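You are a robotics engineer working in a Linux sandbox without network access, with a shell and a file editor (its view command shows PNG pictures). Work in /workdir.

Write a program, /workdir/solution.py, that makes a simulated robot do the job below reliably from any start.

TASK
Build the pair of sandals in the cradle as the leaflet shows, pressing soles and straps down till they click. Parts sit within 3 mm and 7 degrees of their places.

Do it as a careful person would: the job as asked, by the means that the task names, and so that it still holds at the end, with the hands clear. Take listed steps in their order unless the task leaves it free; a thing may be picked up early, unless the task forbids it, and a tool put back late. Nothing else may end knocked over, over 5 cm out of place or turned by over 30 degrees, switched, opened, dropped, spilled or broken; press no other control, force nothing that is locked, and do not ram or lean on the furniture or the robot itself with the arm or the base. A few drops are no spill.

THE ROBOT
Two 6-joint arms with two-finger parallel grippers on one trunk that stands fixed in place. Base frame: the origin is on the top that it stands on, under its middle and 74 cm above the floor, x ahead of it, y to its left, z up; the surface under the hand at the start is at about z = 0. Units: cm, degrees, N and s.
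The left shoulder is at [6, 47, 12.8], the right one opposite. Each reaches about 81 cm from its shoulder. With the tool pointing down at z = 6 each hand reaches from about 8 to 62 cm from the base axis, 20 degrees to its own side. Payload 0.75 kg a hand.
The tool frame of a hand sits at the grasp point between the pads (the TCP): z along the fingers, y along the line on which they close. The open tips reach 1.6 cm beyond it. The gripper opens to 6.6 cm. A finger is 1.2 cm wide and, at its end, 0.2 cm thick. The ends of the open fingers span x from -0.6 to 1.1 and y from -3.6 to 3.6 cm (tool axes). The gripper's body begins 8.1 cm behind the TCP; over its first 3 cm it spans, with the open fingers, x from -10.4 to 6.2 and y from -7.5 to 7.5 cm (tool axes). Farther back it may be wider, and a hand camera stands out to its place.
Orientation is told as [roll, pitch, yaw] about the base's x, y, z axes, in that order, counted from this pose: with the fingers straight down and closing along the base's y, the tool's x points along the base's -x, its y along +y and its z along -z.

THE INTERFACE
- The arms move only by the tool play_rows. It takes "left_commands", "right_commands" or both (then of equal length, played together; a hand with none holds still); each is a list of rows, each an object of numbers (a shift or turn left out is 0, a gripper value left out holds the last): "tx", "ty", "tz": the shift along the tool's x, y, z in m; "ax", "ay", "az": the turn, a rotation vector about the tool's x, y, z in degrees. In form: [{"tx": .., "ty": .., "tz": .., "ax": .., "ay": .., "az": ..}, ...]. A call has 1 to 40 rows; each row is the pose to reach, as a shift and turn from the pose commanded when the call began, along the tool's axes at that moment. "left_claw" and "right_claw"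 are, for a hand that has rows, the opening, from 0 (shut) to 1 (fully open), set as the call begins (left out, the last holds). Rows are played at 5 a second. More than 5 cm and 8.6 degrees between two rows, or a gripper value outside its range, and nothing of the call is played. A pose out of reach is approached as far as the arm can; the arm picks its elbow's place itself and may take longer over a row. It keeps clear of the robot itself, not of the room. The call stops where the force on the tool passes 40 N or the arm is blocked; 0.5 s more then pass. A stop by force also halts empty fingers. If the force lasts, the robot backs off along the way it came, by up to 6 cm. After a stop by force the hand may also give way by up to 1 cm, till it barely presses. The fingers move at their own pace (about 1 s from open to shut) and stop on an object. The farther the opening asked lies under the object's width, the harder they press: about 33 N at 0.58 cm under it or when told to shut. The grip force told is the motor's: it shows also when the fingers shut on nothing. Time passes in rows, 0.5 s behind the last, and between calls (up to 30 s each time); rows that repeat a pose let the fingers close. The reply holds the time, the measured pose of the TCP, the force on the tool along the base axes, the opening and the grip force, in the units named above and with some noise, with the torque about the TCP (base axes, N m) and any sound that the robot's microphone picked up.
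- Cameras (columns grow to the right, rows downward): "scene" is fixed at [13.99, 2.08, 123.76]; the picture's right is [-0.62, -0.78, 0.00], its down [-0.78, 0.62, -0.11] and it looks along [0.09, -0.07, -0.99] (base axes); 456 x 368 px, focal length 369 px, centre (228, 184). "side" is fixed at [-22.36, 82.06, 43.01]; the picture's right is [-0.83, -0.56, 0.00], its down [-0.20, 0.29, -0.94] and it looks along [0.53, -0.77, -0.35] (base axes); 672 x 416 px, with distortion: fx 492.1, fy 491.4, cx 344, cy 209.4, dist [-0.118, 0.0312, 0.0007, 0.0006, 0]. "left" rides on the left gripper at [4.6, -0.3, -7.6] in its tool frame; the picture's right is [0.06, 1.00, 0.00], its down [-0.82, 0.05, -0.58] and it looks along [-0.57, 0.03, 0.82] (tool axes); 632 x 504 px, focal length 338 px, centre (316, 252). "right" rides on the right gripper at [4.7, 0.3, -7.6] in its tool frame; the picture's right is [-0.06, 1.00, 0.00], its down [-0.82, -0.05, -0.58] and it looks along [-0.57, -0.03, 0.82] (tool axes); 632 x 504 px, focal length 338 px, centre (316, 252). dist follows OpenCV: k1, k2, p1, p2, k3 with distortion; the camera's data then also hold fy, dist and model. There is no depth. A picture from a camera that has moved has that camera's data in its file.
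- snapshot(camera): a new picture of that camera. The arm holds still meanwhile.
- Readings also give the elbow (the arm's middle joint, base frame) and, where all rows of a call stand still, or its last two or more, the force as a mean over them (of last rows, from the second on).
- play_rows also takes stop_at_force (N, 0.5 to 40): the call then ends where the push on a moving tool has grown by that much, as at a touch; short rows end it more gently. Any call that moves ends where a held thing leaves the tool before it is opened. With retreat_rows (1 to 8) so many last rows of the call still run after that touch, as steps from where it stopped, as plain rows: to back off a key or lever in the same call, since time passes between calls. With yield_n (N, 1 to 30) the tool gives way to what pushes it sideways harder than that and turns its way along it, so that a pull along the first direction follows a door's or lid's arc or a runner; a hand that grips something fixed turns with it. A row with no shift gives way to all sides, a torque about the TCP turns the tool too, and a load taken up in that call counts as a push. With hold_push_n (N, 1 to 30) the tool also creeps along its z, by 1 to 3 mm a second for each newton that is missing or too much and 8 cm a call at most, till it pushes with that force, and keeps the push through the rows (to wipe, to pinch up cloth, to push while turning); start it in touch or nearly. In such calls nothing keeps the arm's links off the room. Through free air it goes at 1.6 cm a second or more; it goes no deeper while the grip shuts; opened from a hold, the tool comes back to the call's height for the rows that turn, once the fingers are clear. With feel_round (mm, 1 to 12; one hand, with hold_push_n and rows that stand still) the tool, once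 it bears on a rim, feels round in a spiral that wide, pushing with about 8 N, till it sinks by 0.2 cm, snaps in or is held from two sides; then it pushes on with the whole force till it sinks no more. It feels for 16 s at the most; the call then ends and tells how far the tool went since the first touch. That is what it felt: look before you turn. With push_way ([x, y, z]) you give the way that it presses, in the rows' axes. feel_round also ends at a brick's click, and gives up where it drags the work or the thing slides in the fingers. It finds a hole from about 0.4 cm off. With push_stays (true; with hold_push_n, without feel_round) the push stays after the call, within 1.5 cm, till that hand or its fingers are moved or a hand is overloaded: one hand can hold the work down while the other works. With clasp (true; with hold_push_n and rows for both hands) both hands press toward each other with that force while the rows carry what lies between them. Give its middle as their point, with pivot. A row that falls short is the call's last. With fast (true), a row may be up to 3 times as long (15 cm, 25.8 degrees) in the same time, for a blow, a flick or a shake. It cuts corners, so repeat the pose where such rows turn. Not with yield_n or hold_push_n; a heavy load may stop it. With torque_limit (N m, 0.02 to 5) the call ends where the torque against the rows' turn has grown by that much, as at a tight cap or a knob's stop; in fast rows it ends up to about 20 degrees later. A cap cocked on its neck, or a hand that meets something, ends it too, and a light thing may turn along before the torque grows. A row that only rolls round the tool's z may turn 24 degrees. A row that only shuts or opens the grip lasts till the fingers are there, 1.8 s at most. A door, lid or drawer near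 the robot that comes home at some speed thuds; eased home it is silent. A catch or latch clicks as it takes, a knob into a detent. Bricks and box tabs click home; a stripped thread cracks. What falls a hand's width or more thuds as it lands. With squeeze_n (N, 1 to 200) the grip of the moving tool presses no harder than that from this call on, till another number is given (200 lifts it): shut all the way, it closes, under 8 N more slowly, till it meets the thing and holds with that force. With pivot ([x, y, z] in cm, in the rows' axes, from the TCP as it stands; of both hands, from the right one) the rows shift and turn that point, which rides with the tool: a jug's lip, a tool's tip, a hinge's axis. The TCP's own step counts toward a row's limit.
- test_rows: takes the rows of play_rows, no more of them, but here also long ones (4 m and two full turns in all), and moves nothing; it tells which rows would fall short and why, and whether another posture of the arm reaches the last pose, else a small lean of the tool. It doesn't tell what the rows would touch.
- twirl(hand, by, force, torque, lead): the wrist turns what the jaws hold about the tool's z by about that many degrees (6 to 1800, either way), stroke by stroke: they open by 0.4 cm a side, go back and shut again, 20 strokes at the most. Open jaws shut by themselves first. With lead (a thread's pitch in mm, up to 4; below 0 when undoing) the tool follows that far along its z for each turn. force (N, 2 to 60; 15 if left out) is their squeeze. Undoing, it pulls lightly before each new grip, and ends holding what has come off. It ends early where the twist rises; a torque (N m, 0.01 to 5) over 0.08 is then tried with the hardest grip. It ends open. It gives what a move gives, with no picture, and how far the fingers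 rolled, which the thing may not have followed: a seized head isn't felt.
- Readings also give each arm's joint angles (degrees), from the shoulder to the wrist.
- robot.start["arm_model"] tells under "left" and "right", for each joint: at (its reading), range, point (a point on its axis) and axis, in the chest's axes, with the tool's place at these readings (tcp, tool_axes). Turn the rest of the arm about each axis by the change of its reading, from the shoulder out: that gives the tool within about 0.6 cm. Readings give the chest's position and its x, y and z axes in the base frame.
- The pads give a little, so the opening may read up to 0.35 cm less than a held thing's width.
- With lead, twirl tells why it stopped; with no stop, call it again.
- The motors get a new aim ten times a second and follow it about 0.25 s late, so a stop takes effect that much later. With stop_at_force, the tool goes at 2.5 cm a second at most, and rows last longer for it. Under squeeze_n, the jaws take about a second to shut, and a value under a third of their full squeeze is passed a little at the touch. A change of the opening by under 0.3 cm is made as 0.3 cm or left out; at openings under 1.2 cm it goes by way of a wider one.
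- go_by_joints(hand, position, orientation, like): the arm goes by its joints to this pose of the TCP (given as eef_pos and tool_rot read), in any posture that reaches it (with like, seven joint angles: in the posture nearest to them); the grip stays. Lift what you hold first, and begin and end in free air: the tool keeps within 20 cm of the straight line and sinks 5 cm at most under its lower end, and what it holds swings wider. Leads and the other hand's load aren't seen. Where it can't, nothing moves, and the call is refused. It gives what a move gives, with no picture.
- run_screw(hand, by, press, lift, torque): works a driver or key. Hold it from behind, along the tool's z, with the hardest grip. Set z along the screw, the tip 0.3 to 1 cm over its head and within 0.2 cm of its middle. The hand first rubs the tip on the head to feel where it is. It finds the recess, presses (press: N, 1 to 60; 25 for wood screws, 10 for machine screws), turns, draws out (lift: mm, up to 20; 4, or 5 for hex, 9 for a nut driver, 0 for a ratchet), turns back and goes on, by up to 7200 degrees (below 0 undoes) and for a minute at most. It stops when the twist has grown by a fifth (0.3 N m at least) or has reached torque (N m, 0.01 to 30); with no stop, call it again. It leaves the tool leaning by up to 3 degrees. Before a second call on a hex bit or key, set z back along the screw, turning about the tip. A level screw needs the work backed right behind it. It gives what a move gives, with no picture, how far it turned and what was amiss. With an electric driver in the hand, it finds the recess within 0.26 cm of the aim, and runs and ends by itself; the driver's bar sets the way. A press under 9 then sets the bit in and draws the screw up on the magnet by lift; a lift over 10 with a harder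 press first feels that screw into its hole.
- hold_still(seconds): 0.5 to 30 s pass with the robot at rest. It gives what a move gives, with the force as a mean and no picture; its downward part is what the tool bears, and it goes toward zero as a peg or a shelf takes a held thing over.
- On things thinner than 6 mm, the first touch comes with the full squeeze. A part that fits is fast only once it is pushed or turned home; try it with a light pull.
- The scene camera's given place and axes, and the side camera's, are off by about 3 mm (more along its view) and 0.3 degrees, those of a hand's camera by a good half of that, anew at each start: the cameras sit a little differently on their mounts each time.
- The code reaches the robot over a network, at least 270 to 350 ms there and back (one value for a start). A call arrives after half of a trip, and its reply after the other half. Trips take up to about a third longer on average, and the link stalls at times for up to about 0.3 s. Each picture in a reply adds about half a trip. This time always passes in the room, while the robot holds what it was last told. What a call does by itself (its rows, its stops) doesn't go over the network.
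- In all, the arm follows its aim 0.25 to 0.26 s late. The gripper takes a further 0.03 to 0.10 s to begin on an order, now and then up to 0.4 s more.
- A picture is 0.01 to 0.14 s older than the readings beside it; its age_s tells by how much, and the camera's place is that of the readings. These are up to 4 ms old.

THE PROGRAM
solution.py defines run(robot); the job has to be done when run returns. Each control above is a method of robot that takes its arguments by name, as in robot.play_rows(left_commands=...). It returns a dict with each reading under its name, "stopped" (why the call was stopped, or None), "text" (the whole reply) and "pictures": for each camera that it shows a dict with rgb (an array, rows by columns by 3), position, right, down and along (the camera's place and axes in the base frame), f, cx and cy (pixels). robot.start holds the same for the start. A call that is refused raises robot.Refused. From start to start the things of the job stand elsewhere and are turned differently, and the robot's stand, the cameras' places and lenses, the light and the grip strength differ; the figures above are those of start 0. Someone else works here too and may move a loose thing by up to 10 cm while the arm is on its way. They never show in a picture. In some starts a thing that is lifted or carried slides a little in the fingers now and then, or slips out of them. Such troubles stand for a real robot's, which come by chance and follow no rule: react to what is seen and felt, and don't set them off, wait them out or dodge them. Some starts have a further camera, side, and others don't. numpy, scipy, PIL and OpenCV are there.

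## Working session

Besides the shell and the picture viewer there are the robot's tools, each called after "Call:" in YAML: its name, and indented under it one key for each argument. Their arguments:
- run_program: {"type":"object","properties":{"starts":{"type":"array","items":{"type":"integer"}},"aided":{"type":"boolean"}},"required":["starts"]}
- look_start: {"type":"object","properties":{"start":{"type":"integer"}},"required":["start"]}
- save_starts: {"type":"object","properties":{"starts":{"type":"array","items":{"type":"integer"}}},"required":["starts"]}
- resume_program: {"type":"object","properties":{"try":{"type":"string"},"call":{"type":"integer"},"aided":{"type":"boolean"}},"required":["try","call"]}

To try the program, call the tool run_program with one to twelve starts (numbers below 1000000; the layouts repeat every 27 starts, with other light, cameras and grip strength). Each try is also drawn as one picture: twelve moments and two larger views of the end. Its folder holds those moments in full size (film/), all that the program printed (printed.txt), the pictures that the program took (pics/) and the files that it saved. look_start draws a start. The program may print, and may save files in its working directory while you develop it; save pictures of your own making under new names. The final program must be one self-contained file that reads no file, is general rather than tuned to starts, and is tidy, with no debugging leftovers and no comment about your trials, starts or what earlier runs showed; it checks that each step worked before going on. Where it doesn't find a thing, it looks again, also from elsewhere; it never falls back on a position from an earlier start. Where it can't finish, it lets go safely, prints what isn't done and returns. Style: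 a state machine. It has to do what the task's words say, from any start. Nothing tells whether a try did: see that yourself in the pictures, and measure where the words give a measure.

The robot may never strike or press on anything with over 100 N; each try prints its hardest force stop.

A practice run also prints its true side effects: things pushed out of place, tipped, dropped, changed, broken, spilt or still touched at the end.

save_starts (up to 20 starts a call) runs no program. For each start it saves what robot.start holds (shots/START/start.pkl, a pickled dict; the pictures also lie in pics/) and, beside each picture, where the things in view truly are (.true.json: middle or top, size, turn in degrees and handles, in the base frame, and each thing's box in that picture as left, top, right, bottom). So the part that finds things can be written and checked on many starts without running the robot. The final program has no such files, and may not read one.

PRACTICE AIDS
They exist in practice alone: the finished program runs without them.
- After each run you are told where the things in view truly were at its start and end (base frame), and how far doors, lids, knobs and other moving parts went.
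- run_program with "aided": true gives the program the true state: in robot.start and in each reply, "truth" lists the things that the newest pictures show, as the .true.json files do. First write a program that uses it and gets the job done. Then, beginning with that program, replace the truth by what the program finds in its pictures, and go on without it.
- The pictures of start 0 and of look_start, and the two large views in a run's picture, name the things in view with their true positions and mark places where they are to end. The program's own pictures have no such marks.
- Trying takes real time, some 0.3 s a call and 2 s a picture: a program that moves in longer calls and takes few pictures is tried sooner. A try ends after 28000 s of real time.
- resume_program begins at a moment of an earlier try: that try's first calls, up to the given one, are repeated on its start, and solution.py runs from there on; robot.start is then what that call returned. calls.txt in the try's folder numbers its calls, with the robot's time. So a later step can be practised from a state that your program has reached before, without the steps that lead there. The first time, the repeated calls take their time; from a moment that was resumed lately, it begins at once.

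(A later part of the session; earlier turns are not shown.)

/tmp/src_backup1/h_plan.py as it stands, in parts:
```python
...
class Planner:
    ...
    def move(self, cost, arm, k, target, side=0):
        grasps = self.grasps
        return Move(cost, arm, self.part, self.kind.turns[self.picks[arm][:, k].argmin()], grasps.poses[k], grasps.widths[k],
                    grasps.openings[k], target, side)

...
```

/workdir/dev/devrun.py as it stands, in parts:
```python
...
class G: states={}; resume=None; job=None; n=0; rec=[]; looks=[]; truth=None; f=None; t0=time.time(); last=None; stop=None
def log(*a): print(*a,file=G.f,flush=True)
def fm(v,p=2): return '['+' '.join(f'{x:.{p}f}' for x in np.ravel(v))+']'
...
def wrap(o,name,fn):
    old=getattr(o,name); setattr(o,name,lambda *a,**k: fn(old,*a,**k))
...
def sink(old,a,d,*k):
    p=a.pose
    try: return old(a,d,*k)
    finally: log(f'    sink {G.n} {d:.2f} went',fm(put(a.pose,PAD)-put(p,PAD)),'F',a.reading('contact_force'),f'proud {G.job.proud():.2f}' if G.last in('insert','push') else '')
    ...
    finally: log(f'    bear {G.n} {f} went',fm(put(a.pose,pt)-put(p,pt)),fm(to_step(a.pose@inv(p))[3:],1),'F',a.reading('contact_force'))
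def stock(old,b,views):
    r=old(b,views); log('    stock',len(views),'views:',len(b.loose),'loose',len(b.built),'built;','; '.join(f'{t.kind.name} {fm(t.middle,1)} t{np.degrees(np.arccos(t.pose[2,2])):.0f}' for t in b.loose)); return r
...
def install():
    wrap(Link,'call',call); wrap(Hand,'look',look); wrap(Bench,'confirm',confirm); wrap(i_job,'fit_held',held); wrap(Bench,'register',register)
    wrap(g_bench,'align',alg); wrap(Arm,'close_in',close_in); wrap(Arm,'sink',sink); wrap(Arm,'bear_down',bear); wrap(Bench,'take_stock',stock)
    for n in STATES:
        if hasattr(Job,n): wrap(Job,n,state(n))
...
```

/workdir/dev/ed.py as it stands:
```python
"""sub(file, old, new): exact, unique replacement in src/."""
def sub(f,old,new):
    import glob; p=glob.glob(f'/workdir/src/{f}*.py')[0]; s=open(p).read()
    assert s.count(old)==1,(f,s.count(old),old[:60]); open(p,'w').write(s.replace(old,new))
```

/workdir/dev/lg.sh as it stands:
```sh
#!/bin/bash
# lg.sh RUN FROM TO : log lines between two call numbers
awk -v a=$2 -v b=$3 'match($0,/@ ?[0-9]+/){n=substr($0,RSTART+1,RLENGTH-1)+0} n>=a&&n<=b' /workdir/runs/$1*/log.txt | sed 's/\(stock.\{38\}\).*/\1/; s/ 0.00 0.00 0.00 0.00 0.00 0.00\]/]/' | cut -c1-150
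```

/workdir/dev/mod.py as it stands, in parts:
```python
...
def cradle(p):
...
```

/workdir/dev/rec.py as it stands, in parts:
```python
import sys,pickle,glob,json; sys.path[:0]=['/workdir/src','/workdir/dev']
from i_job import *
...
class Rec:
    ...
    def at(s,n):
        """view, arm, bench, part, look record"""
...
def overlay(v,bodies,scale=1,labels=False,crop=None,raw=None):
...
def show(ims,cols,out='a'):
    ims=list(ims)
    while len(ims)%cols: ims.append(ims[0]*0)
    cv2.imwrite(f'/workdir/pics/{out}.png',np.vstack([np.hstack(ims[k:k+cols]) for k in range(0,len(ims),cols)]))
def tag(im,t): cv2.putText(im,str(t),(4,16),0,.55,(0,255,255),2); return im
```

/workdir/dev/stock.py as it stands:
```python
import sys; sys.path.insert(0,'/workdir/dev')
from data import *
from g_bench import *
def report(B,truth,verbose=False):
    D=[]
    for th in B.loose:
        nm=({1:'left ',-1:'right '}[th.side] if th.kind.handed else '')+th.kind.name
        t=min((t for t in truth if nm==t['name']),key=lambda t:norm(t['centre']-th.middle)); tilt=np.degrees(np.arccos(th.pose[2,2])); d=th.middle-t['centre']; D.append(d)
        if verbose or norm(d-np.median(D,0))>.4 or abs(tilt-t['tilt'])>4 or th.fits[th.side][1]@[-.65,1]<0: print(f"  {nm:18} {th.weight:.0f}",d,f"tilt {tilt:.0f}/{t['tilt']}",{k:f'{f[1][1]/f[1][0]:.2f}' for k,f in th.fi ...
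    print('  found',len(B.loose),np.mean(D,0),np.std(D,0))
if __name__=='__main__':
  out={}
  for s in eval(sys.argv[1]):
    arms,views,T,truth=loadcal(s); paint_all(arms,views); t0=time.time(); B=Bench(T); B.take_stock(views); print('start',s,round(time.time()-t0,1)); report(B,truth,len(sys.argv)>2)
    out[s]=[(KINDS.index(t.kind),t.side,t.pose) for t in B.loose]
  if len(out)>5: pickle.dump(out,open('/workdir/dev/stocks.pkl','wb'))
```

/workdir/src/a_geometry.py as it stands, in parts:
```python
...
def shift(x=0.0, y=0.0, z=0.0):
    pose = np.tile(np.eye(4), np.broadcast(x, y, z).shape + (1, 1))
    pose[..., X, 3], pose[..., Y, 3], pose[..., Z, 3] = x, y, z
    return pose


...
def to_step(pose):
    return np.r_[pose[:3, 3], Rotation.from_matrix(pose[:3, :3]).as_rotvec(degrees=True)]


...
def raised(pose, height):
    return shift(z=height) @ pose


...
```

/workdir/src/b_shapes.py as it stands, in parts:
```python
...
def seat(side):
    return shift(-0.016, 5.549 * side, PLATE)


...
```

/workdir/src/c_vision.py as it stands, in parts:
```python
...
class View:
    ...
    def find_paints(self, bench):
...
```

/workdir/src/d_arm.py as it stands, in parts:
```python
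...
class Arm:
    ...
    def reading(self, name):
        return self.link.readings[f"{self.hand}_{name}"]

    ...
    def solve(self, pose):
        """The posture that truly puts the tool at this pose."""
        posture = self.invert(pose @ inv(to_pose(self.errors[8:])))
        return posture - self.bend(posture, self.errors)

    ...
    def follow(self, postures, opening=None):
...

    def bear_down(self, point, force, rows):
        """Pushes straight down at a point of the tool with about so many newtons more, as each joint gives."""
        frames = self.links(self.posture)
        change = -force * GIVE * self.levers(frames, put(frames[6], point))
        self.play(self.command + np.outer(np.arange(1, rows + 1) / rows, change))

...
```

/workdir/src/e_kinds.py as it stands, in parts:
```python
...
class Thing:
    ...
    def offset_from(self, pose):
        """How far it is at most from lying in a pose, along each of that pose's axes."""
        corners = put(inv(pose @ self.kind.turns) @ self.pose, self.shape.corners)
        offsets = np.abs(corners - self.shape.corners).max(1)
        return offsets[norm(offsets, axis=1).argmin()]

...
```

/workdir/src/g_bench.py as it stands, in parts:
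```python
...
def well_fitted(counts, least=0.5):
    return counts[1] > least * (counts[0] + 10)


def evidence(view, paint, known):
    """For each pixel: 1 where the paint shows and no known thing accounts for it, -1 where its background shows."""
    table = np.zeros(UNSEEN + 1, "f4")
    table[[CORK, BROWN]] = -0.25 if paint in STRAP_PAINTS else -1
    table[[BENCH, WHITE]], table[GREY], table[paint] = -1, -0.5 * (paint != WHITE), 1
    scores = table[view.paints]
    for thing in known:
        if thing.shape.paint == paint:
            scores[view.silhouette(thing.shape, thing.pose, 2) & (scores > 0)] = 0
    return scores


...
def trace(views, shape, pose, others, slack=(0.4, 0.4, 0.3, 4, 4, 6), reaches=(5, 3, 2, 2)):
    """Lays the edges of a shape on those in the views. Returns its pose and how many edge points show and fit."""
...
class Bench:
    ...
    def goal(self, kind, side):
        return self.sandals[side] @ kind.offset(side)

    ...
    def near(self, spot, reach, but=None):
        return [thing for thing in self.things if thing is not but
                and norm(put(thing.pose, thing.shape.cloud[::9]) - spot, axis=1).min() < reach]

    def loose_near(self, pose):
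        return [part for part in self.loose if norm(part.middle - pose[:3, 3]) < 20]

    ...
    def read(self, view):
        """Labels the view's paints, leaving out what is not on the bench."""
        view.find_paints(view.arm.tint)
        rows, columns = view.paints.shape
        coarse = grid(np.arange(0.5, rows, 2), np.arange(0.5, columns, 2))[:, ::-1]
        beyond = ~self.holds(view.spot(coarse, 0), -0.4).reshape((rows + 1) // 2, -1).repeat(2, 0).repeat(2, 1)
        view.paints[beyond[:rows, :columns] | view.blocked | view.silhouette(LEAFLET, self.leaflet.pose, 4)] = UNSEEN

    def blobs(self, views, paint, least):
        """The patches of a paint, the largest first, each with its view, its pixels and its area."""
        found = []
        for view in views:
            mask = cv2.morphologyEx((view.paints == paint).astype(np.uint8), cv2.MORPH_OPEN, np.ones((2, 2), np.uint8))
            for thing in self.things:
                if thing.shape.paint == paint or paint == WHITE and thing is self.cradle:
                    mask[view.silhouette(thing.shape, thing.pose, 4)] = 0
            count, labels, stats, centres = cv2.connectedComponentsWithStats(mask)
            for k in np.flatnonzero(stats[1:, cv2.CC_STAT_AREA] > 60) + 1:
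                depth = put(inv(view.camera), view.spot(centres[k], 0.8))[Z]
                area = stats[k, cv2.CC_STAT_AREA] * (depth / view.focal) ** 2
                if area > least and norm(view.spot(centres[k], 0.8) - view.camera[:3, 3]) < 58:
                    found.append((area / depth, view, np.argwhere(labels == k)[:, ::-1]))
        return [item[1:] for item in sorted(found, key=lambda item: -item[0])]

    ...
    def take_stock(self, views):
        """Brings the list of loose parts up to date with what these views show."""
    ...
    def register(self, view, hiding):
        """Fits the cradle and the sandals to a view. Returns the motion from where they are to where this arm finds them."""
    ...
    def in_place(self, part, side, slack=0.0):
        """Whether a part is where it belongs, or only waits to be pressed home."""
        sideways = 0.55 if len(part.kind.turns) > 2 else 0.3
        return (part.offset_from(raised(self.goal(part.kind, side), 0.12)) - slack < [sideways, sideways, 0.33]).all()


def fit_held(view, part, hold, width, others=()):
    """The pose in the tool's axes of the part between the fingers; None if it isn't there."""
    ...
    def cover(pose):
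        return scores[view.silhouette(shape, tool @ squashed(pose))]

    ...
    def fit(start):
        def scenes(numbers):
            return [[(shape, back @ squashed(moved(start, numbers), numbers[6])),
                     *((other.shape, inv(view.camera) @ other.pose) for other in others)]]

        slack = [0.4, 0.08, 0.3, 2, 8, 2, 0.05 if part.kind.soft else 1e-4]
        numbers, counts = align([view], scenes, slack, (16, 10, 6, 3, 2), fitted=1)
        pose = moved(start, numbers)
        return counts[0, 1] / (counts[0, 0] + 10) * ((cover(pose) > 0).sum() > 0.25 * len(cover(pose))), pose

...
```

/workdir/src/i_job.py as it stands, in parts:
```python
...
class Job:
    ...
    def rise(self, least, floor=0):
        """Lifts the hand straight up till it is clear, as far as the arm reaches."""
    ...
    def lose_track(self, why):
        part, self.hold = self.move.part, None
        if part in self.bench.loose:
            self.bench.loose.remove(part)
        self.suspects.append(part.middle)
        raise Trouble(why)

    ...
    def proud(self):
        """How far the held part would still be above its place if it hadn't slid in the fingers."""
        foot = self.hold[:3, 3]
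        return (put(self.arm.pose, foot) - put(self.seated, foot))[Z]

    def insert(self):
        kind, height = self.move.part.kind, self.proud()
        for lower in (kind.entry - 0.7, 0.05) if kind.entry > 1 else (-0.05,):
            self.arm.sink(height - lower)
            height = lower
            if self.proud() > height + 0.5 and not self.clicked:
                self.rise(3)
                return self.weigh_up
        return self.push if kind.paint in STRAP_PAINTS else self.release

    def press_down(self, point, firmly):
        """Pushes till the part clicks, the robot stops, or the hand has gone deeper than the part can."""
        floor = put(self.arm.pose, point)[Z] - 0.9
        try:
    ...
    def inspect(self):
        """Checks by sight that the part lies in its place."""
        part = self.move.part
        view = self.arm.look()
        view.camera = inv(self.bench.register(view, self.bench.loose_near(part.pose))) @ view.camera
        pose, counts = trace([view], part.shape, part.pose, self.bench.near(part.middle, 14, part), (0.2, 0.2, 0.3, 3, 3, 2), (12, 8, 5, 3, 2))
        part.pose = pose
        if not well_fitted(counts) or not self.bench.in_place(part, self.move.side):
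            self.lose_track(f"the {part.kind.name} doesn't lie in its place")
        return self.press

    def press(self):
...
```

View /workdir/pics/a.png

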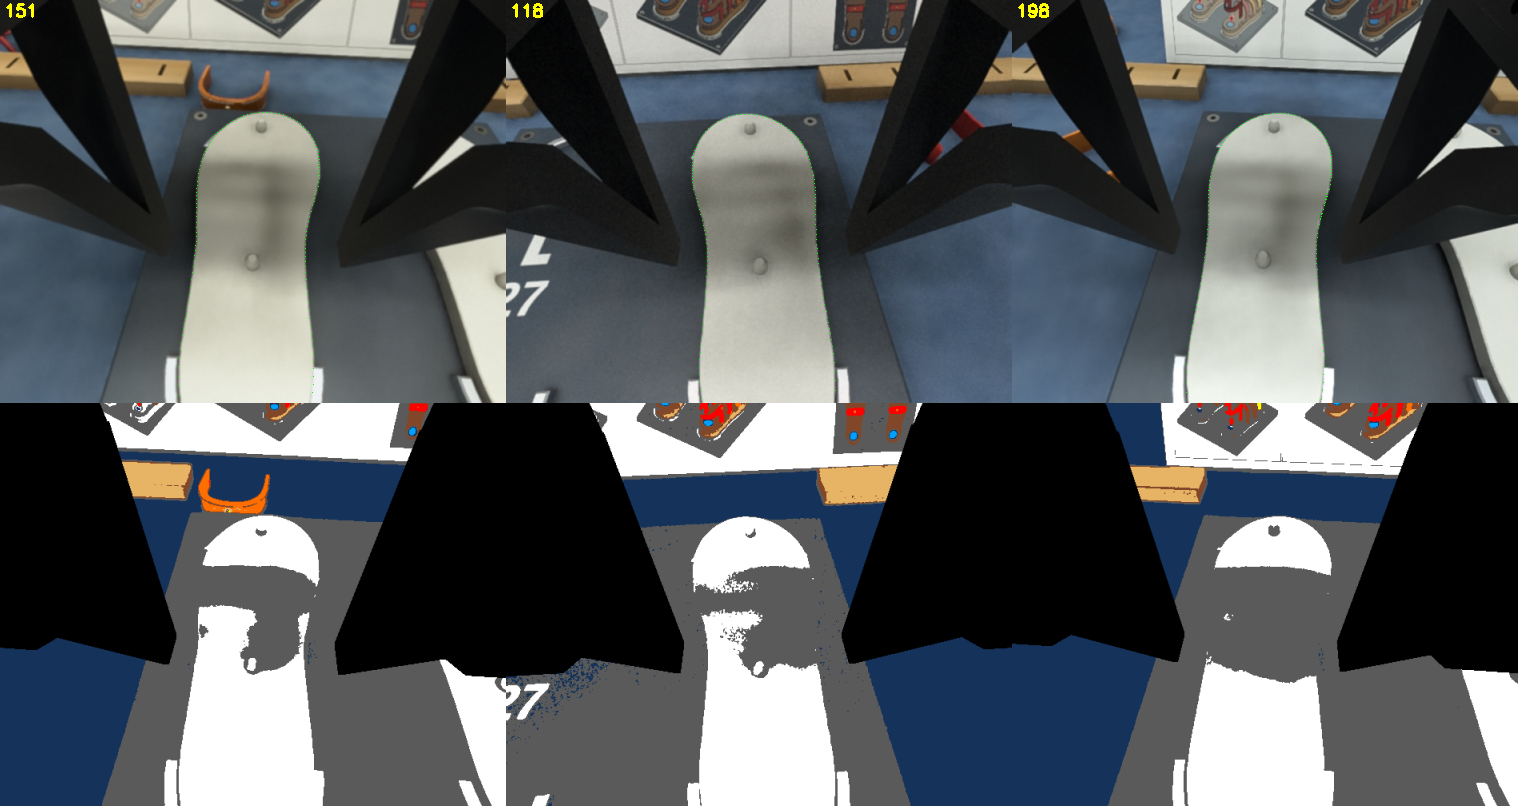

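```bash
cd /workdir; cat > /tmp/e.py <<'E'
import sys; sys.path.insert(0,'/workdir/dev')
from ed import sub
sub('g_','''                if thing.shape.paint == paint or paint == WHITE and thing is self.cradle:''','''                if thing.shape.paint == paint:''')
sub('g_','''        return counts[0, 1] / (counts[0, 0] + 10) * ((cover(pose) > 0).sum() > 0.25 * len(cover(pose))), pose''',
'''        painted = (cover(pose) > 0).sum() > 0.25 * len(cover(pose))
        return counts[0, 1] / (counts[0, 0] + 10) - 0.2 * (not painted), pose''')
sub('d_','''    def bear_down(''','''    def rub(self, centre, radius):
        """Goes twice round a pose, spiralling out and in again."""
        along = np.arange(1, 19) / 18
        radii, angles = radius * np.interp(along, [0, 0.3, 0.8, 1], [0.3, 1, 1, 0]), np.pi + 4 * np.pi * along
        self.follow(self.solve(shift(radii * np.cos(angles), radii * np.sin(angles)) @ centre))

    def bear_down(''')
sub('i_','''        kind, height = self.move.part.kind, self.proud()
        for lower in (kind.entry - 0.7, 0.05) if kind.entry > 1 else (-0.05,):
            self.arm.sink(height - lower)
            height = lower
            if self.proud() > height + 0.5 and not self.clicked:
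                self.rise(3)
                return self.weigh_up
        return self.push if kind.paint in STRAP_PAINTS else self.release
''','''        kind, height = self.move.part.kind, self.proud()
        is_strap = kind.paint in STRAP_PAINTS
        for lower in (kind.entry - 0.7, 0.05) if is_strap else (0.05,):
            self.arm.sink(height - lower)
            height = lower
            if not is_strap:
                self.arm.rub(raised(self.seated, -0.1), 0.3)
            if self.proud() > height + 0.5 and not self.clicked:
                self.rise(3)
                return self.weigh_up
        return self.push if is_strap else self.release
''')
sub('i_','''        if not well_fitted(counts) or not self.bench.in_place(part, self.move.side):
            self.lose_track(f"the {part.kind.name} doesn't lie in its place")
        return self.press
''','''        if not well_fitted(counts):
            self.lose_track(f"the {part.kind.name} doesn't show in its place")
        if self.bench.in_place(part, self.move.side):
            return self.press
        self.troubles.append(f"the {part.kind.name} doesn't lie in its place")
        return self.choose
''')
p='/workdir/dev/devrun.py'; s=open(p).read()
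s=s.replace("def stock(old","""def rub(old,a,*k):
    p=a.pose
    try: return old(a,*k)
    finally: log(f'    rub {G.n} went',fm(put(a.pose,PAD)-put(p,PAD)),'F',a.reading('contact_force'),f'proud {G.job.proud():.2f} op',a.reading('opening'))
def place(old,b,part,side,*k):
    r=old(b,part,side,*k); o=part.offset_from(raised(b.goal(part.kind,side),.12))
    if G.last!='choose' or r: log('    in_place',r,fm(o),fm(to_step(inv(b.goal(part.kind,side))@part.pose)),G.counts)
    return r
def stock(old""").replace("wrap(Arm,'sink',sink);","wrap(Arm,'sink',sink); wrap(Arm,'rub',rub); wrap(Bench,'in_place',place);")
open(p,'w').write(s)
E
python3 /tmp/e.py; (python3 dev/stock.py [1,3,5,8] > /tmp/s1.txt 2>&1 &) ; python3 dev/stock.py [12,14,15,16,23] > /tmp/s2.txt 2>&1; sleep 3; cat /tmp/s1.txt /tmp/s2.txt | grep -E "start|found|outsole"
cat > /tmp/v.py <<'E'
import sys; sys.path.insert(0,'/workdir/dev')
from rec import *
for run,lo,hi in (('020_start1',155,167),('020_start4',122,132),('020_start4',199,215)):
    R=Rec(run); ns=[n for n in R.looks if lo<=n<=hi]; got=[R.at(n) for n in ns]; B=got[0][2]; B.take_stock([g[0] for g in got]); print(ns,[(t.side,t.middle,t.fit,to_step(t.pose)[3:]) for t in B.loose if t.kind is KINDS[0] and t.fits])
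E
python3 /tmp/v.py
```

```text
start 1 12.0
  found 16 [-0.35 -0.15  0.11] [0.1  0.07 0.16]
start 3 15.9
  found 16 [-0.14  0.11  0.01] [0.19 0.07 0.08]
start 5 10.4
  found 16 [-0.19 -0.07 -0.12] [0.06 0.04 0.11]
start 8 9.1
  found 16 [-0.01  0.13 -0.06] [0.12 0.07 0.05]
start 12 11.2
  found 16 [-0.21  0.07  0.02] [0.12 0.05 0.05]
start 14 13.1
  found 16 [-0.38  0.13 -0.02] [0.04 0.05 0.07]
start 15 10.1
  found 16 [0.36 0.08 0.02] [0.29 0.12 0.09]
start 16 11.6
  found 16 [-0.32 -0.05  0.01] [0.26 0.1  0.05]
start 23 8.2
  found 16 [ 0.07  0.09 -0.02] [0.11 0.08 0.12]
[158, 160, 162, 165, 167] [(1, array([31.96,  2.29,  2.11]), np.float64(0.8931937172774869), array([-1.91, -1.39, -0.39]))]
[125, 127, 130, 132] [(-1, array([32.93, -7.96,  2.29]), np.float64(0.8465783664459161), array([-0.24, -1.73,  0.74]))]
[205, 207, 210, 212, 215] [(1, array([32.63,  2.98,  2.27]), np.float64(0.8863346104725415), array([-2.51, -0.99,  0.37])), (-1, array([32.96, -8.15,  2.55]), np.float64(0.6535044422507403), array([-0.19, -0.07,  2.64]))]
```

Call:
run_program:
  starts: [1,4]
  aided: true

```text
start 1: the program ran to its end; ended at 884 s after 465 calls; force stops 0; side effects: none; picture: runs/021_start1/film.png
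truly, at the start (base frame, cm): left outsole middle [28.9, 14.8, 0.8], turned -5.0 degrees; heel cushion middle [50.4, 35.3, 0.8], turned -11.0 degrees; right outsole middle [29.1, -20.4, 0.8], turned -2.0 degrees; left cork midsole middle [25.6, 24.6, 0.9], turned 3.0 degrees; left footbed middle [26.3, 36.8, 0.4], turned -4.0 degrees; heel strap middle [53.5, 27.5, 0.9], turned -123.0 degrees; ankle strap middle [60.2, 34.9, 0.8], turned 133.0 degrees; middle strap middle [45.5, 5.0, 0.8], turned 48.0 degrees; toe strap middle [29.5, 50.6, 0.8], turned 64.0 degrees; right cork midsole middle [30.7, -30.7, 0.9], turned 0.0 degrees; right footbed middle [24.6, -41.3, 0.4], turned -12.0 degrees; heel strap middle [45.0, -59.2, 0.9], turned 161.0 degrees; ankle strap middle [25.7, -39.5, 1.6], turned 77.0 degrees; middle strap middle [59.3, -37.7, 0.8], turned -137.0 degrees; toe strap middle [23.9, -52.4, 0.8], turned 8.0 degrees; sandal leaflet middle [62.4, -0.2, 13.3], turned -90.0 degrees
truly, at the end (base frame, cm): left outsole middle [32.2, 2.5, 2.0], turned 0.0 degrees; heel cushion middle [25.8, 2.5, 3.4], turned -60.0 degrees; right outsole middle [32.2, -8.5, 2.0], turned 0.0 degrees; heel cushion middle [26.0, -8.6, 3.4], turned -41.0 degrees; left cork midsole middle [32.2, 2.5, 3.0], turned 0.0 degrees; left footbed middle [26.3, 36.8, 0.4], turned -4.0 degrees; heel strap middle [53.5, 27.5, 0.9], turned -123.0 degrees; ankle strap middle [60.2, 34.9, 0.8], turned 133.0 degrees; middle strap middle [45.5, 5.0, 0.8], turned 48.0 degrees; toe strap middle [29.5, 50.6, 0.8], turned 64.0 degrees; right cork midsole middle [32.2, -8.5, 3.0], turned 1.0 degrees; right footbed middle [24.6, -41.3, 0.4], turned -12.0 degrees; heel strap middle [45.0, -59.2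, 0.9], turned 161.0 degrees; ankle strap middle [25.7, -39.5, 1.6], turned 77.0 degrees; middle strap middle [59.3, -37.7, 0.8], turned -137.0 degrees; toe strap middle [23.9, -52.4, 0.8], turned 8.0 degrees
Not done: right heel cushion, left footbed, right footbed, left toe strap, right toe strap, left middle strap, right middle strap, left ankle strap, right ankle strap, left heel strap, right heel strap. Last trouble: the heel cushion isn't where it was.
calls 465 moves 13 troubles 8 589s

start 4: the program ran to its end; ended at 1060 s after 596 calls; force stops 0; side effects: none; picture: runs/021_start4/film.png
truly, at the start (base frame, cm): left outsole middle [16.1, 13.2, 0.8], turned 12.0 degrees; heel cushion middle [42.2, 27.0, 0.8], turned -40.0 degrees; right outsole middle [26.7, -25.9, 0.8], turned -85.0 degrees; heel cushion middle [52.3, -40.8, 0.8], turned 145.0 degrees; left cork midsole middle [29.3, 23.7, 0.9], turned -1.0 degrees; left footbed middle [21.7, 36.3, 0.4], turned -4.0 degrees; heel strap middle [9.6, 21.6, 0.9], turned 112.0 degrees; ankle strap middle [41.1, -22.1, 0.8], turned -21.0 degrees; middle strap middle [56.9, 23.6, 0.8], turned -119.0 degrees; toe strap middle [63.7, 39.8, 0.8], turned -67.0 degrees; right cork midsole middle [27.3, -53.9, 0.9], turned 28.0 degrees; right footbed middle [30.7, -40.6, 0.4], turned 0.0 degrees; heel strap middle [66.6, -38.7, 0.9], turned -132.0 degrees; ankle strap middle [15.0, -5.9, 0.8], turned 159.0 degrees; middle strap middle [36.7, 14.6, 0.8], turned 17.0 degrees; toe strap middle [44.9, -52.4, 0.8], turned -48.0 degrees
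truly, at the end (base frame, cm): left outsole middle [32.2, 2.5, 2.0], turned 0.0 degrees; heel cushion middle [26.0, 2.5, 3.4], turned -86.0 degrees; right outsole middle [32.2, -8.5, 2.0], turned 0.0 degrees; heel cushion middle [25.9, -8.5, 3.4], turned 123.0 degrees; left cork midsole middle [32.2, 2.5, 3.0], turned 0.0 degrees; left footbed middle [21.7, 36.3, 0.4], turned -4.0 degrees; heel strap middle [9.6, 21.6, 0.9], turned 112.0 degrees; ankle strap middle [41.1, -22.1, 0.8], turned -21.0 degrees; middle strap middle [56.9, 23.6, 0.8], turned -119.0 degrees; toe strap middle [63.7, 39.8, 0.8], turned -67.0 degrees; right cork midsole middle [32.2, -8.5, 3.0], turned 0.0 degrees; right footbed middle [30.7, -40.6, 0.4], turned 0.0 degrees; heel strap middle [66.6, -38.7, 0.9], turned -132.0 degrees; ankle strap middle [15.0, -5.9, 0.8], turned 159.0 degrees; middle strap middle [36.7, 14.6, 0.8], turned 17.0 degrees; toe strap middle [44.9, -52.4, 0.8], turned -48.0 degrees
Not done: right heel cushion, left footbed, right footbed, left toe strap, right toe strap, left middle strap, right middle strap, left ankle strap, right ankle strap, left heel strap, right heel strap. Last trouble: the heel cushion isn't in the fingers.
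calls 596 moves 12 troubles 8 702s
```

```bash
cd /workdir; dev/lg.sh 021_start1 100 330 | grep -E "rub|in_place|TROUBLE|bear|heard|DONE|MOVE|NONE|False"; echo; dev/lg.sh 021_start4 100 600 | grep -E "rub|in_place|TROUBLE|DONE|NONE|False"
```

```text
    rub 113 went [0.05 0.07 -0.12] F [3.8, 8.3, -3.0] proud -0.11 op 3.96
    in_place True [0.12 0.05 0.22] [-0.11 -0.01 0.06 1.05 0.94 0.17] [96 84]
DONE outsole -1 @ 117
MOVE outsole 1 at [29 15 1] c2.0 left w5.0+1.6 b0 q [-58 17 110 3 52 -50] > [-63 36 75 4 69 -59] 
    rub 137 went [-0.07 -0.22 -0.14] F [-5.2, 7.7, 0.9] proud 0.04 op 4.0
    in_place True [0.11 0.04 0.05] [-0.10 -0.03 0.11 -0.72 -0.13 0.07] [132 124]
DONE outsole 1 @ 141
MOVE cork midsole 1 at [25 24 1] c2.0 left w5.0+1.6 b0 q [-53 1 133 3 45 -53] > [-63 36 74 4 70 -59] 
    rub 159 went [-0.01 0.03 -0.35] F [-6.4, 9.0, 2.4] proud 0.16 op 5.04
    in_place True [0.06 0.03 0.06] [0.06 0.03 0.17 -0.07 -0.03 -0.03] [256 256]
    bear 169 6 went [-0.00 -0.01 -0.01] [-0.2 0.0 0.0] F [1.6, -4.4, 12.5]
    bear 170 6 went [0.00 0.01 -0.00] [-0.0 0.1 -0.0] F [-0.6, -1.8, 15.3]
    heard 171 snap
    bear 171 6 went [-0.04 0.03 -0.09] [0.0 0.0 -0.0] F [-4.0, 3.0, 19.5]
DONE cork midsole 1 @ 173
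MOVE cork midsole -1 at [30 -31 1] c2.1 right w5.0+1.6 b-14 q [31 6 127 7 58 -153] > [54 30 85 10 73 -129] 
TROUBLE 187 carry stopped in row 9 (right hand): the held thing left the tool; the commanded pose is now the measured one
TROUBLE 191 weigh_up the cork midsole isn't in the fingers
MOVE cork midsole -1 at [32 -16 2] c4.1 right w5.0+1.6 b0 q [49 13 115 10 42 49] > [59 25 91 -1 62 59] 
    rub 237 went [0.03 0.06 -0.05] F [2.8, 6.6, 1.9] proud 0.19 op 5.04
    in_place True [0.10 0.07 0.10] [0.08 -0.02 0.20 -0.14 0.10 -0.31] [260 260]
    bear 247 6 went [0.02 -0.01 -0.01] [0.0 -0.1 -0.0] F [-1.1, -0.7, 11.0]
    bear 248 6 went [0.01 -0.00 -0.04] [0.1 -0.0 -0.1] F [0.7, 0.6, 16.2]
    heard 249 snap
    bear 249 6 went [-0.04 -0.02 -0.08] [-0.1 0.1 -0.1] F [2.7, 4.5, 21.7]
DONE cork midsole -1 @ 251
MOVE heel cushion -1 at [46 -52 1] c2.0 right w2.3+1.8 b-0 q [-6 19 105 -1 55 -109] > [63 21 96 -1 62 76] 
    rub 284 went [-0.01 0.14 -0.00] F [0.8, 4.9, 1.2] proud 0.23 op 2.15
    in_place False [0.53 0.16 0.94] [-0.35 0.12 0.95 -1.08 -6.07 -0.49] [80 50]
MOVE heel cushion -1 at [25 -9 4] c2.3 right w2.3+1.8 b-0 q [67 19 97 -8 61 83] > [63 21 96 -1 62 75] 
    confirm 290 False moved [0.00 0.00 0.00] 0.0 [80 45] truth d=[-0.72 0.08 0.91] yaw 158.0 tilt 0
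TROUBLE 290 approach the heel cushion isn't where it was
MOVE heel cushion 1 at [50 35 1] c3.3 left w2.3+1.8 b0 q [-16 28 89 4 62 -14] > [-67 32 78 4 70 -16] 

    rub 147 went [-0.08 0.16 -0.17] F [1.1, 4.6, -1.4] proud 0.02 op 4.07
    in_place True [0.10 0.05 0.05] [-0.09 0.05 0.10 0.20 -0.19 0.01] [127 121]
DONE outsole -1 @ 151
    rub 196 went [-0.04 -0.05 -0.30] F [-6.0, 9.0, 0.7] proud -0.16 op 3.95
    in_place True [0.02 0.05 0.11] [-0.02 -0.04 0.08 -0.94 0.16 0.10] [92 86]
DONE outsole 1 @ 200
    rub 225 went [0.02 0.00 0.00] F [-6.9, 10.0, 3.0] proud 0.18 op 5.02
    in_place True [0.12 0.11 0.14] [0.07 -0.01 0.22 -0.13 0.29 0.64] [282 279]
DONE cork midsole 1 @ 243
    rub 270 went [-0.04 0.05 -0.31] F [5.3, 8.0, 1.1] proud 0.15 op 5.02
    in_place True [0.01 0.07 0.11] [0.01 -0.06 0.19 -0.32 -0.21 0.02] [170 168]
DONE cork midsole -1 @ 284
    confirm 294 False moved [0.00 0.00 0.00] 0.0 [28  8] truth d=[1.31 7.49 0.33] yaw 145.0 tilt 0
TROUBLE 294 take the heel cushion isn't where it was
    rub 353 went [-0.11 0.15 -0.20] F [0.4, 4.4, 5.7] proud 0.61 op 2.17
    rub 385 went [0.06 0.22 -0.02] F [2.2, 4.1, 6.5] proud 0.86 op 2.17
TROUBLE 414 weigh_up there is no place to put the heel cushion
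    rub 458 went [0.05 -0.01 -0.21] F [4.0, 7.9, -1.2] proud -0.04 op 2.17
    in_place False [0.50 0.08 0.84] [-0.38 0.07 0.88 0.75 -3.80 0.55] [80 58]
    confirm 469 False moved [0.00 0.00 0.00] 0.0 [142  39] truth d=[0.71 0.61 0.80] yaw 123.0 tilt 0
TROUBLE 469 take the heel cushion isn't where it was
    rub 531 went [0.03 0.00 0.01] F [-4.5, 8.0, 0.9] proud 0.06 op 2.17
    in_place True [0.01 0.00 0.13] [0.01 0.00 -0.01 0.07 -0.04 -0.02] [74 70]
DONE heel cushion 1 @ 535
    confirm 540 False moved [0.00 0.00 0.00] 0.0 [76 39] truth d=[0.43 0.58 0.22] yaw 123.0 tilt 0
TROUBLE 540 approach the heel cushion isn't where it was
TROUBLE 564 take stopped in row 1 (right hand): the held thing left the tool; the commanded pose is now the measured one
TROUBLE 592 take stopped in row 3 (right hand): the held thing left the tool; the commanded pose is now the measured one
TROUBLE 596 weigh_up the heel cushion isn't in the fingers
```

```bash
cd /workdir; dev/lg.sh 021_start4 325 470 | grep -E "held|confirm|register|sink" | cut -c1-135 | head -32; cat > /tmp/v.py <<'E'
import sys; sys.path.insert(0,'/workdir/dev')
from rec import *
ims=[];raw=[]
for run,n in (('021_start1',288),('021_start4',462),('021_start4',469),('021_start4',351),('021_start4',383)):
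    R=Rec(run); n=min(R.looks,key=lambda m:abs(m-n)); v,a,B,part,L=R.at(n); v.find_paints(a.tint)
    if L['state']=='inspect':
        v.camera=inv(B.register(v,B.loose_near(part.pose)))@v.camera; p0=part.pose
        pose,c=trace([v],part.shape,part.pose,B.near(part.middle,14,part),(0.2,0.2,0.3,3,3,2),(12,8,5,3,2))
    elif L['hold'] is not None: p0=v.camera@inv(a.lens)@L['hold']; pose=v.camera@inv(a.lens)@fit_held(v,part,L['hold'],2.33)
    else: p0=pose=part.pose
    c=(put(pose,part.shape.middle),150)
    ims+=[tag(overlay(v,[(part.shape,pose)],2.5,crop=c),n)]; raw+=[overlay(v,[(part.shape,p0)],2.5,crop=c)]
show(raw+ims,5)
E
python3 /tmp/v.py
```

```text
    sink 352 1.27 went [0.06 0.03 -0.50] F [-3.6, -2.4, 15.9] proud 0.82
    held 355 [-0.03 -0.01 -0.04 -1.14 -9.50 -0.07] [53 44] sq -0.000 op 2.17 truth d=[0.24 0.66 -0.24] yaw 123.0 tilt 12
    held 357 [0.06 -0.01 -0.20 -0.31 -0.63 -0.05] [53 42] sq 0.000 op 2.17 truth d=[0.26 0.69 -0.05] yaw 122.0 tilt 2
    register 357 [-0.08 0.15 -0.06 -0.51 -0.48 -0.07 -0.01 0.01 -0.22 0.03 -0.01 0.13] [552 348]
    held 373 [-0.03 -0.00 0.11 -0.22 0.36 -0.03] [53 48] sq 0.000 op 2.17 truth d=[0.29 0.64 -0.07] yaw 123.0 tilt 2
    register 373 [-0.01 0.13 -0.04 -0.10 -0.49 0.12 0.00 -0.01 0.06 0.01 -0.07 0.16] [326 163]
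    held 383 [-0.01 -0.00 0.01 -0.29 -0.23 -0.05] [54 46] sq 0.000 op 2.17 truth d=[0.22 0.58 -0.13] yaw 123.0 tilt 2
    register 383 [-0.04 0.13 -0.05 -0.09 -0.47 0.08 -0.00 -0.00 0.02 0.01 -0.07 0.15] [327 166]
    sink 384 1.03 went [0.16 0.12 -0.20] F [-0.6, 0.2, 15.5] proud 0.88
    held 387 [0.06 0.01 -0.19 0.44 -0.98 0.12] [52 39] sq 0.000 op 2.17 truth d=[0.24 0.65 0.03] yaw 123.0 tilt 2
    held 389 [-0.09 -0.01 0.26 0.29 0.20 0.02] [53 43] sq 0.000 op 2.17 truth d=[0.41 0.63 -0.04] yaw 122.0 tilt 1
    sink 393 1.02 went [-0.01 -0.02 -0.99] F [0.8, 0.6, 4.2] 
    confirm 398 True moved [0.26 -0.02 -0.00] 0.1 [80 64] truth d=[0.56 0.58 -0.07] yaw 121.0 tilt 0
    confirm 402 True moved [-0.02 0.01 0.10] 0.3 [168 127] truth d=[0.54 0.59 0.03] yaw 121.0 tilt 0
    sink 403 1.64 went [0.09 0.03 -1.69] F [0.2, 2.0, 3.0] 
    held 406 [0.14 -0.01 0.08 -0.70 -3.57 -0.02] [62 51] sq -0.000 op 2.17 truth d=[0.61 0.51 -0.31] yaw 121.0 tilt 0
    held 408 [0.10 -0.01 -0.19 0.36 5.40 -0.02] [60 46] sq -0.000 op 2.17 truth d=[0.31 0.53 -0.15] yaw 122.0 tilt 4
    held 410 [0.21 -0.00 -0.28 -0.46 -7.60 -0.02] [62 34] sq 0.000 op 2.17 truth d=[0.14 0.52 0.07] yaw 122.0 tilt 4
    held 412 [0.31 0.05 -0.62 0.64 -9.09 0.35] [54 28] sq 0.000 op 2.17 truth d=[-0.02 0.53 0.68] yaw 122.0 tilt 6
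    held 414 [0.02 -0.00 -0.09 0.03 -1.96 0.00] [54 24] sq 0.000 op 2.17 truth d=[-0.04 0.60 0.70] yaw 122.0 tilt 6
    held 418 [-0.28 -0.04 1.11 0.22 20.73 -0.10] [60 43] sq -0.000 op 2.17 truth d=[0.29 0.50 -0.18] yaw 122.0 tilt 6
    held 420 [0.01 -0.00 0.06 0.28 -1.16 -0.02] [60 56] sq -0.000 op 2.17 truth d=[0.35 0.55 -0.30] yaw 122.0 tilt 4
    register 420 [-0.14 0.10 -0.09 -0.07 -0.43 0.03 0.01 -0.00 -0.00 0.04 0.11 0.30] [510 349]
    held 427 [0.02 -0.00 -0.07 -0.15 -0.40 0.05] [60 54] sq -0.000 op 2.17 truth d=[0.33 0.46 -0.18] yaw 122.0 tilt 3
    register 427 [-0.10 0.06 -0.08 -0.01 -0.48 0.02 0.00 0.02 -0.05 0.05 0.05 -0.08] [451 294]
    held 440 [-0.01 0.00 0.02 0.05 0.12 0.05] [60 58] sq -0.000 op 2.17 truth d=[0.28 0.48 -0.16] yaw 123.0 tilt 3
    register 440 [-0.11 0.08 -0.08 -0.03 -0.44 0.01 -0.01 0.01 -0.03 0.04 0.03 -0.29] [429 271]
    held 456 [0.00 0.00 -0.01 -0.04 -0.09 0.06] [60 54] sq -0.000 op 2.17 truth d=[0.28 0.51 -0.18] yaw 123.0 tilt 3
    register 456 [-0.12 0.08 -0.07 -0.01 -0.42 -0.00 0.01 -0.00 0.01 0.03 0.02 -0.21] [434 286]
    sink 457 1.00 went [-0.03 0.15 -0.87] F [0.5, 0.7, 3.6] proud 0.18
    register 462 [-0.12 0.11 -0.07 -0.32 -0.36 -0.03 -0.02 -0.01 0.06 -0.04 0.06 -0.55] [745 586]
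    confirm 465 True moved [0.59 0.07 -0.05] 1.1 [80 53] truth d=[0.71 0.61 0.80] yaw 123.0 tilt 0
```

View /workdir/pics/a.png

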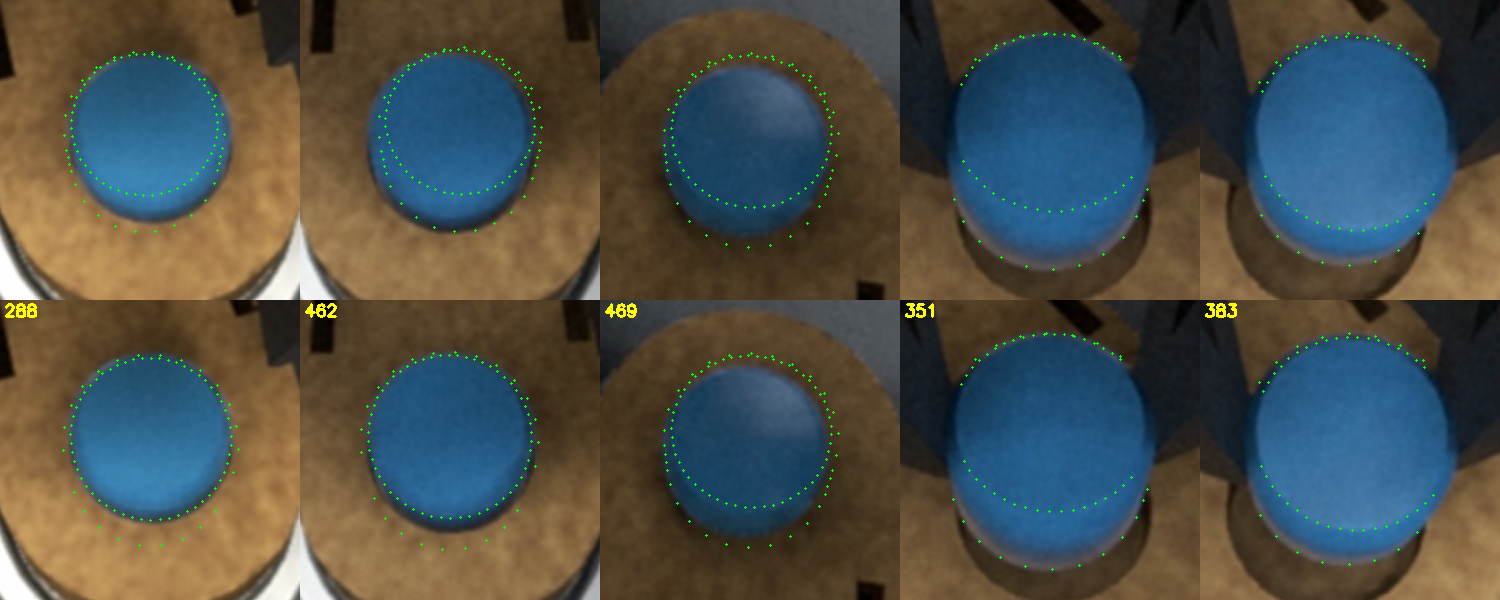

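```bash
cd /workdir; dev/lg.sh 021_start4 200 352 | grep -E "register" | cut -c1-135; cat > /tmp/v.py <<'E'
import sys; sys.path.insert(0,'/workdir/dev')
from rec import *
ims=[];raw=[]
R=Rec('021_start4')
for n in (383,456):
    v,a,B,part,L=R.at(n); part.pose=v.camera@inv(a.lens)@L['hold']
    print([to_step(inv(B.cradle.pose@seat(s))@B.sandals[s]) for s in (1,-1)])
    v.camera=inv(B.register(v,[part]))@v.camera
    ims+=[tag(overlay(v,[(t.shape,t.pose) for t in (B.cradle,*B.racks,*B.built)],1.25),n)]
show(ims,2)
E
python3 /tmp/v.py
```

```text
    register 216 [0.04 -0.05 0.01 -0.03 0.07 0.03 0.00 0.00 0.00 -0.00 -0.04 0.12] [171 123]
    register 223 [0.07 -0.08 -0.00 0.11 0.06 -0.02 -0.01 -0.03 -0.07 0.00 0.07 -0.21] [204 171]
    register 229 [0.08 -0.07 -0.02 0.09 0.09 0.05 -0.00 -0.02 -0.02 0.00 0.01 0.00] [307 247]
    register 261 [0.15 0.01 -0.08 0.04 -0.07 0.08 0.02 0.04 0.11 0.00 0.00 0.00] [169 141]
    register 268 [0.04 0.01 -0.05 -0.01 0.01 0.04 0.00 0.00 0.01 0.00 0.00 0.00] [61 56]
    register 274 [0.10 0.06 -0.07 -0.23 0.01 -0.09 0.02 0.00 0.14 0.00 0.00 0.00] [177 167]
    register 325 [-0.09 0.19 0.02 -0.50 -0.38 -0.21 0.01 -0.04 0.05 -0.04 -0.09 0.09] [722 627]
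    register 341 [-0.05 0.21 -0.01 -0.56 -0.38 -0.22 0.02 0.03 0.13 0.01 -0.04 0.17] [590 420]
    register 351 [-0.07 0.17 -0.02 -0.57 -0.41 -0.17 0.02 0.02 0.16 0.02 -0.01 0.11] [608 414]
[array([0.07, 0.01, 0.  , 0.  , 0.  , 0.36]), array([ 0.04, -0.18,  0.  ,  0.  ,  0.  ,  0.5 ])]
[array([0.07, 0.03, 0.  , 0.  , 0.  , 0.29]), array([ 0.18, -0.05,  0.  ,  0.  ,  0.  ,  0.58])]
```

View /workdir/pics/a.png

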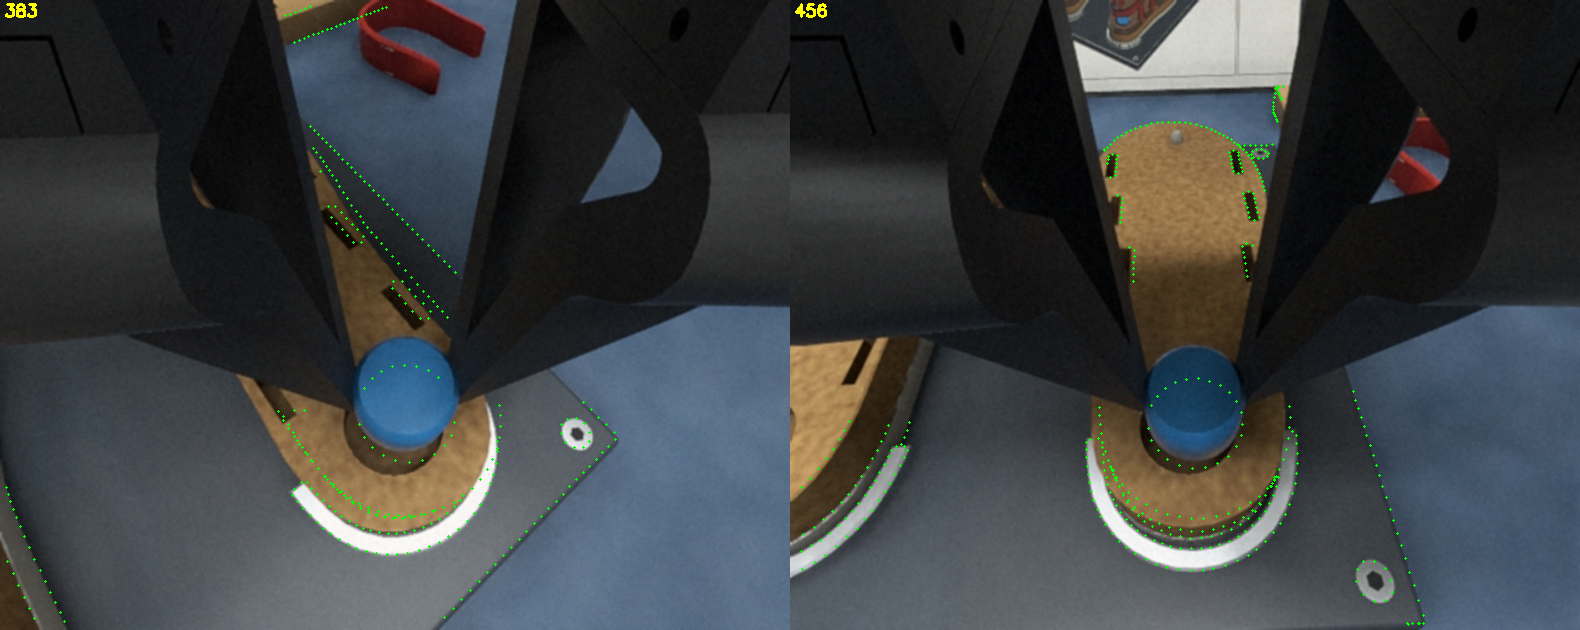

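```bash
cd /workdir; cat > /tmp/v.py <<'E'
import sys; sys.path.insert(0,'/workdir/dev')
from rec import *
ims=[]
R=Rec('021_start4')
for n in (274,325,341,351,357,383,420,456,462):
    L=R.looks[n]; print(n,[(t['centre'],t['tilt'],t['yaw']) for t in L['truth'] if t['name'] in('right outsole','right cork midsole')])
for n in (325,341):
    v,a,B,part,L=R.at(n); part.pose=v.camera@inv(a.lens)@L['hold']
    v.camera=inv(B.register(v,[part]))@v.camera
    ims+=[tag(overlay(v,[(t.shape,t.pose) for t in (B.cradle,*B.racks,*B.built)],2,crop=(put(B.sandals[-1],[-5,0,2]),380)),n)]
show(ims,2)
E
python3 /tmp/v.py
```

```text
274 [([32.2, -8.6, 2.0], 0, 0.0), ([32.2, -8.6, 3.1], 0, 0.0)]
325 [([32.2, -8.6, 2.0], 0, 0.0), ([32.2, -8.6, 3.0], 0, 0.0)]
341 [([32.2, -8.6, 2.0], 0, 0.0), ([32.2, -8.6, 3.0], 0, 0.0)]
351 [([32.2, -8.6, 2.0], 0, 0.0), ([32.2, -8.6, 3.0], 0, 0.0)]
357 [([32.3, -8.5, 2.0], 0, 0.0), ([32.3, -8.5, 3.0], 0, 0.0)]
383 [([32.3, -8.5, 2.0], 0, 0.0), ([32.3, -8.5, 3.0], 0, 0.0)]
420 [([32.3, -8.5, 2.0], 0, 0.0), ([32.3, -8.5, 3.0], 0, 0.0)]
456 [([32.3, -8.5, 2.0], 0, 0.0), ([32.3, -8.5, 3.0], 0, 0.0)]
462 [([32.3, -8.5, 2.0], 0, 0.0), ([32.3, -8.5, 3.0], 0, 0.0)]
```

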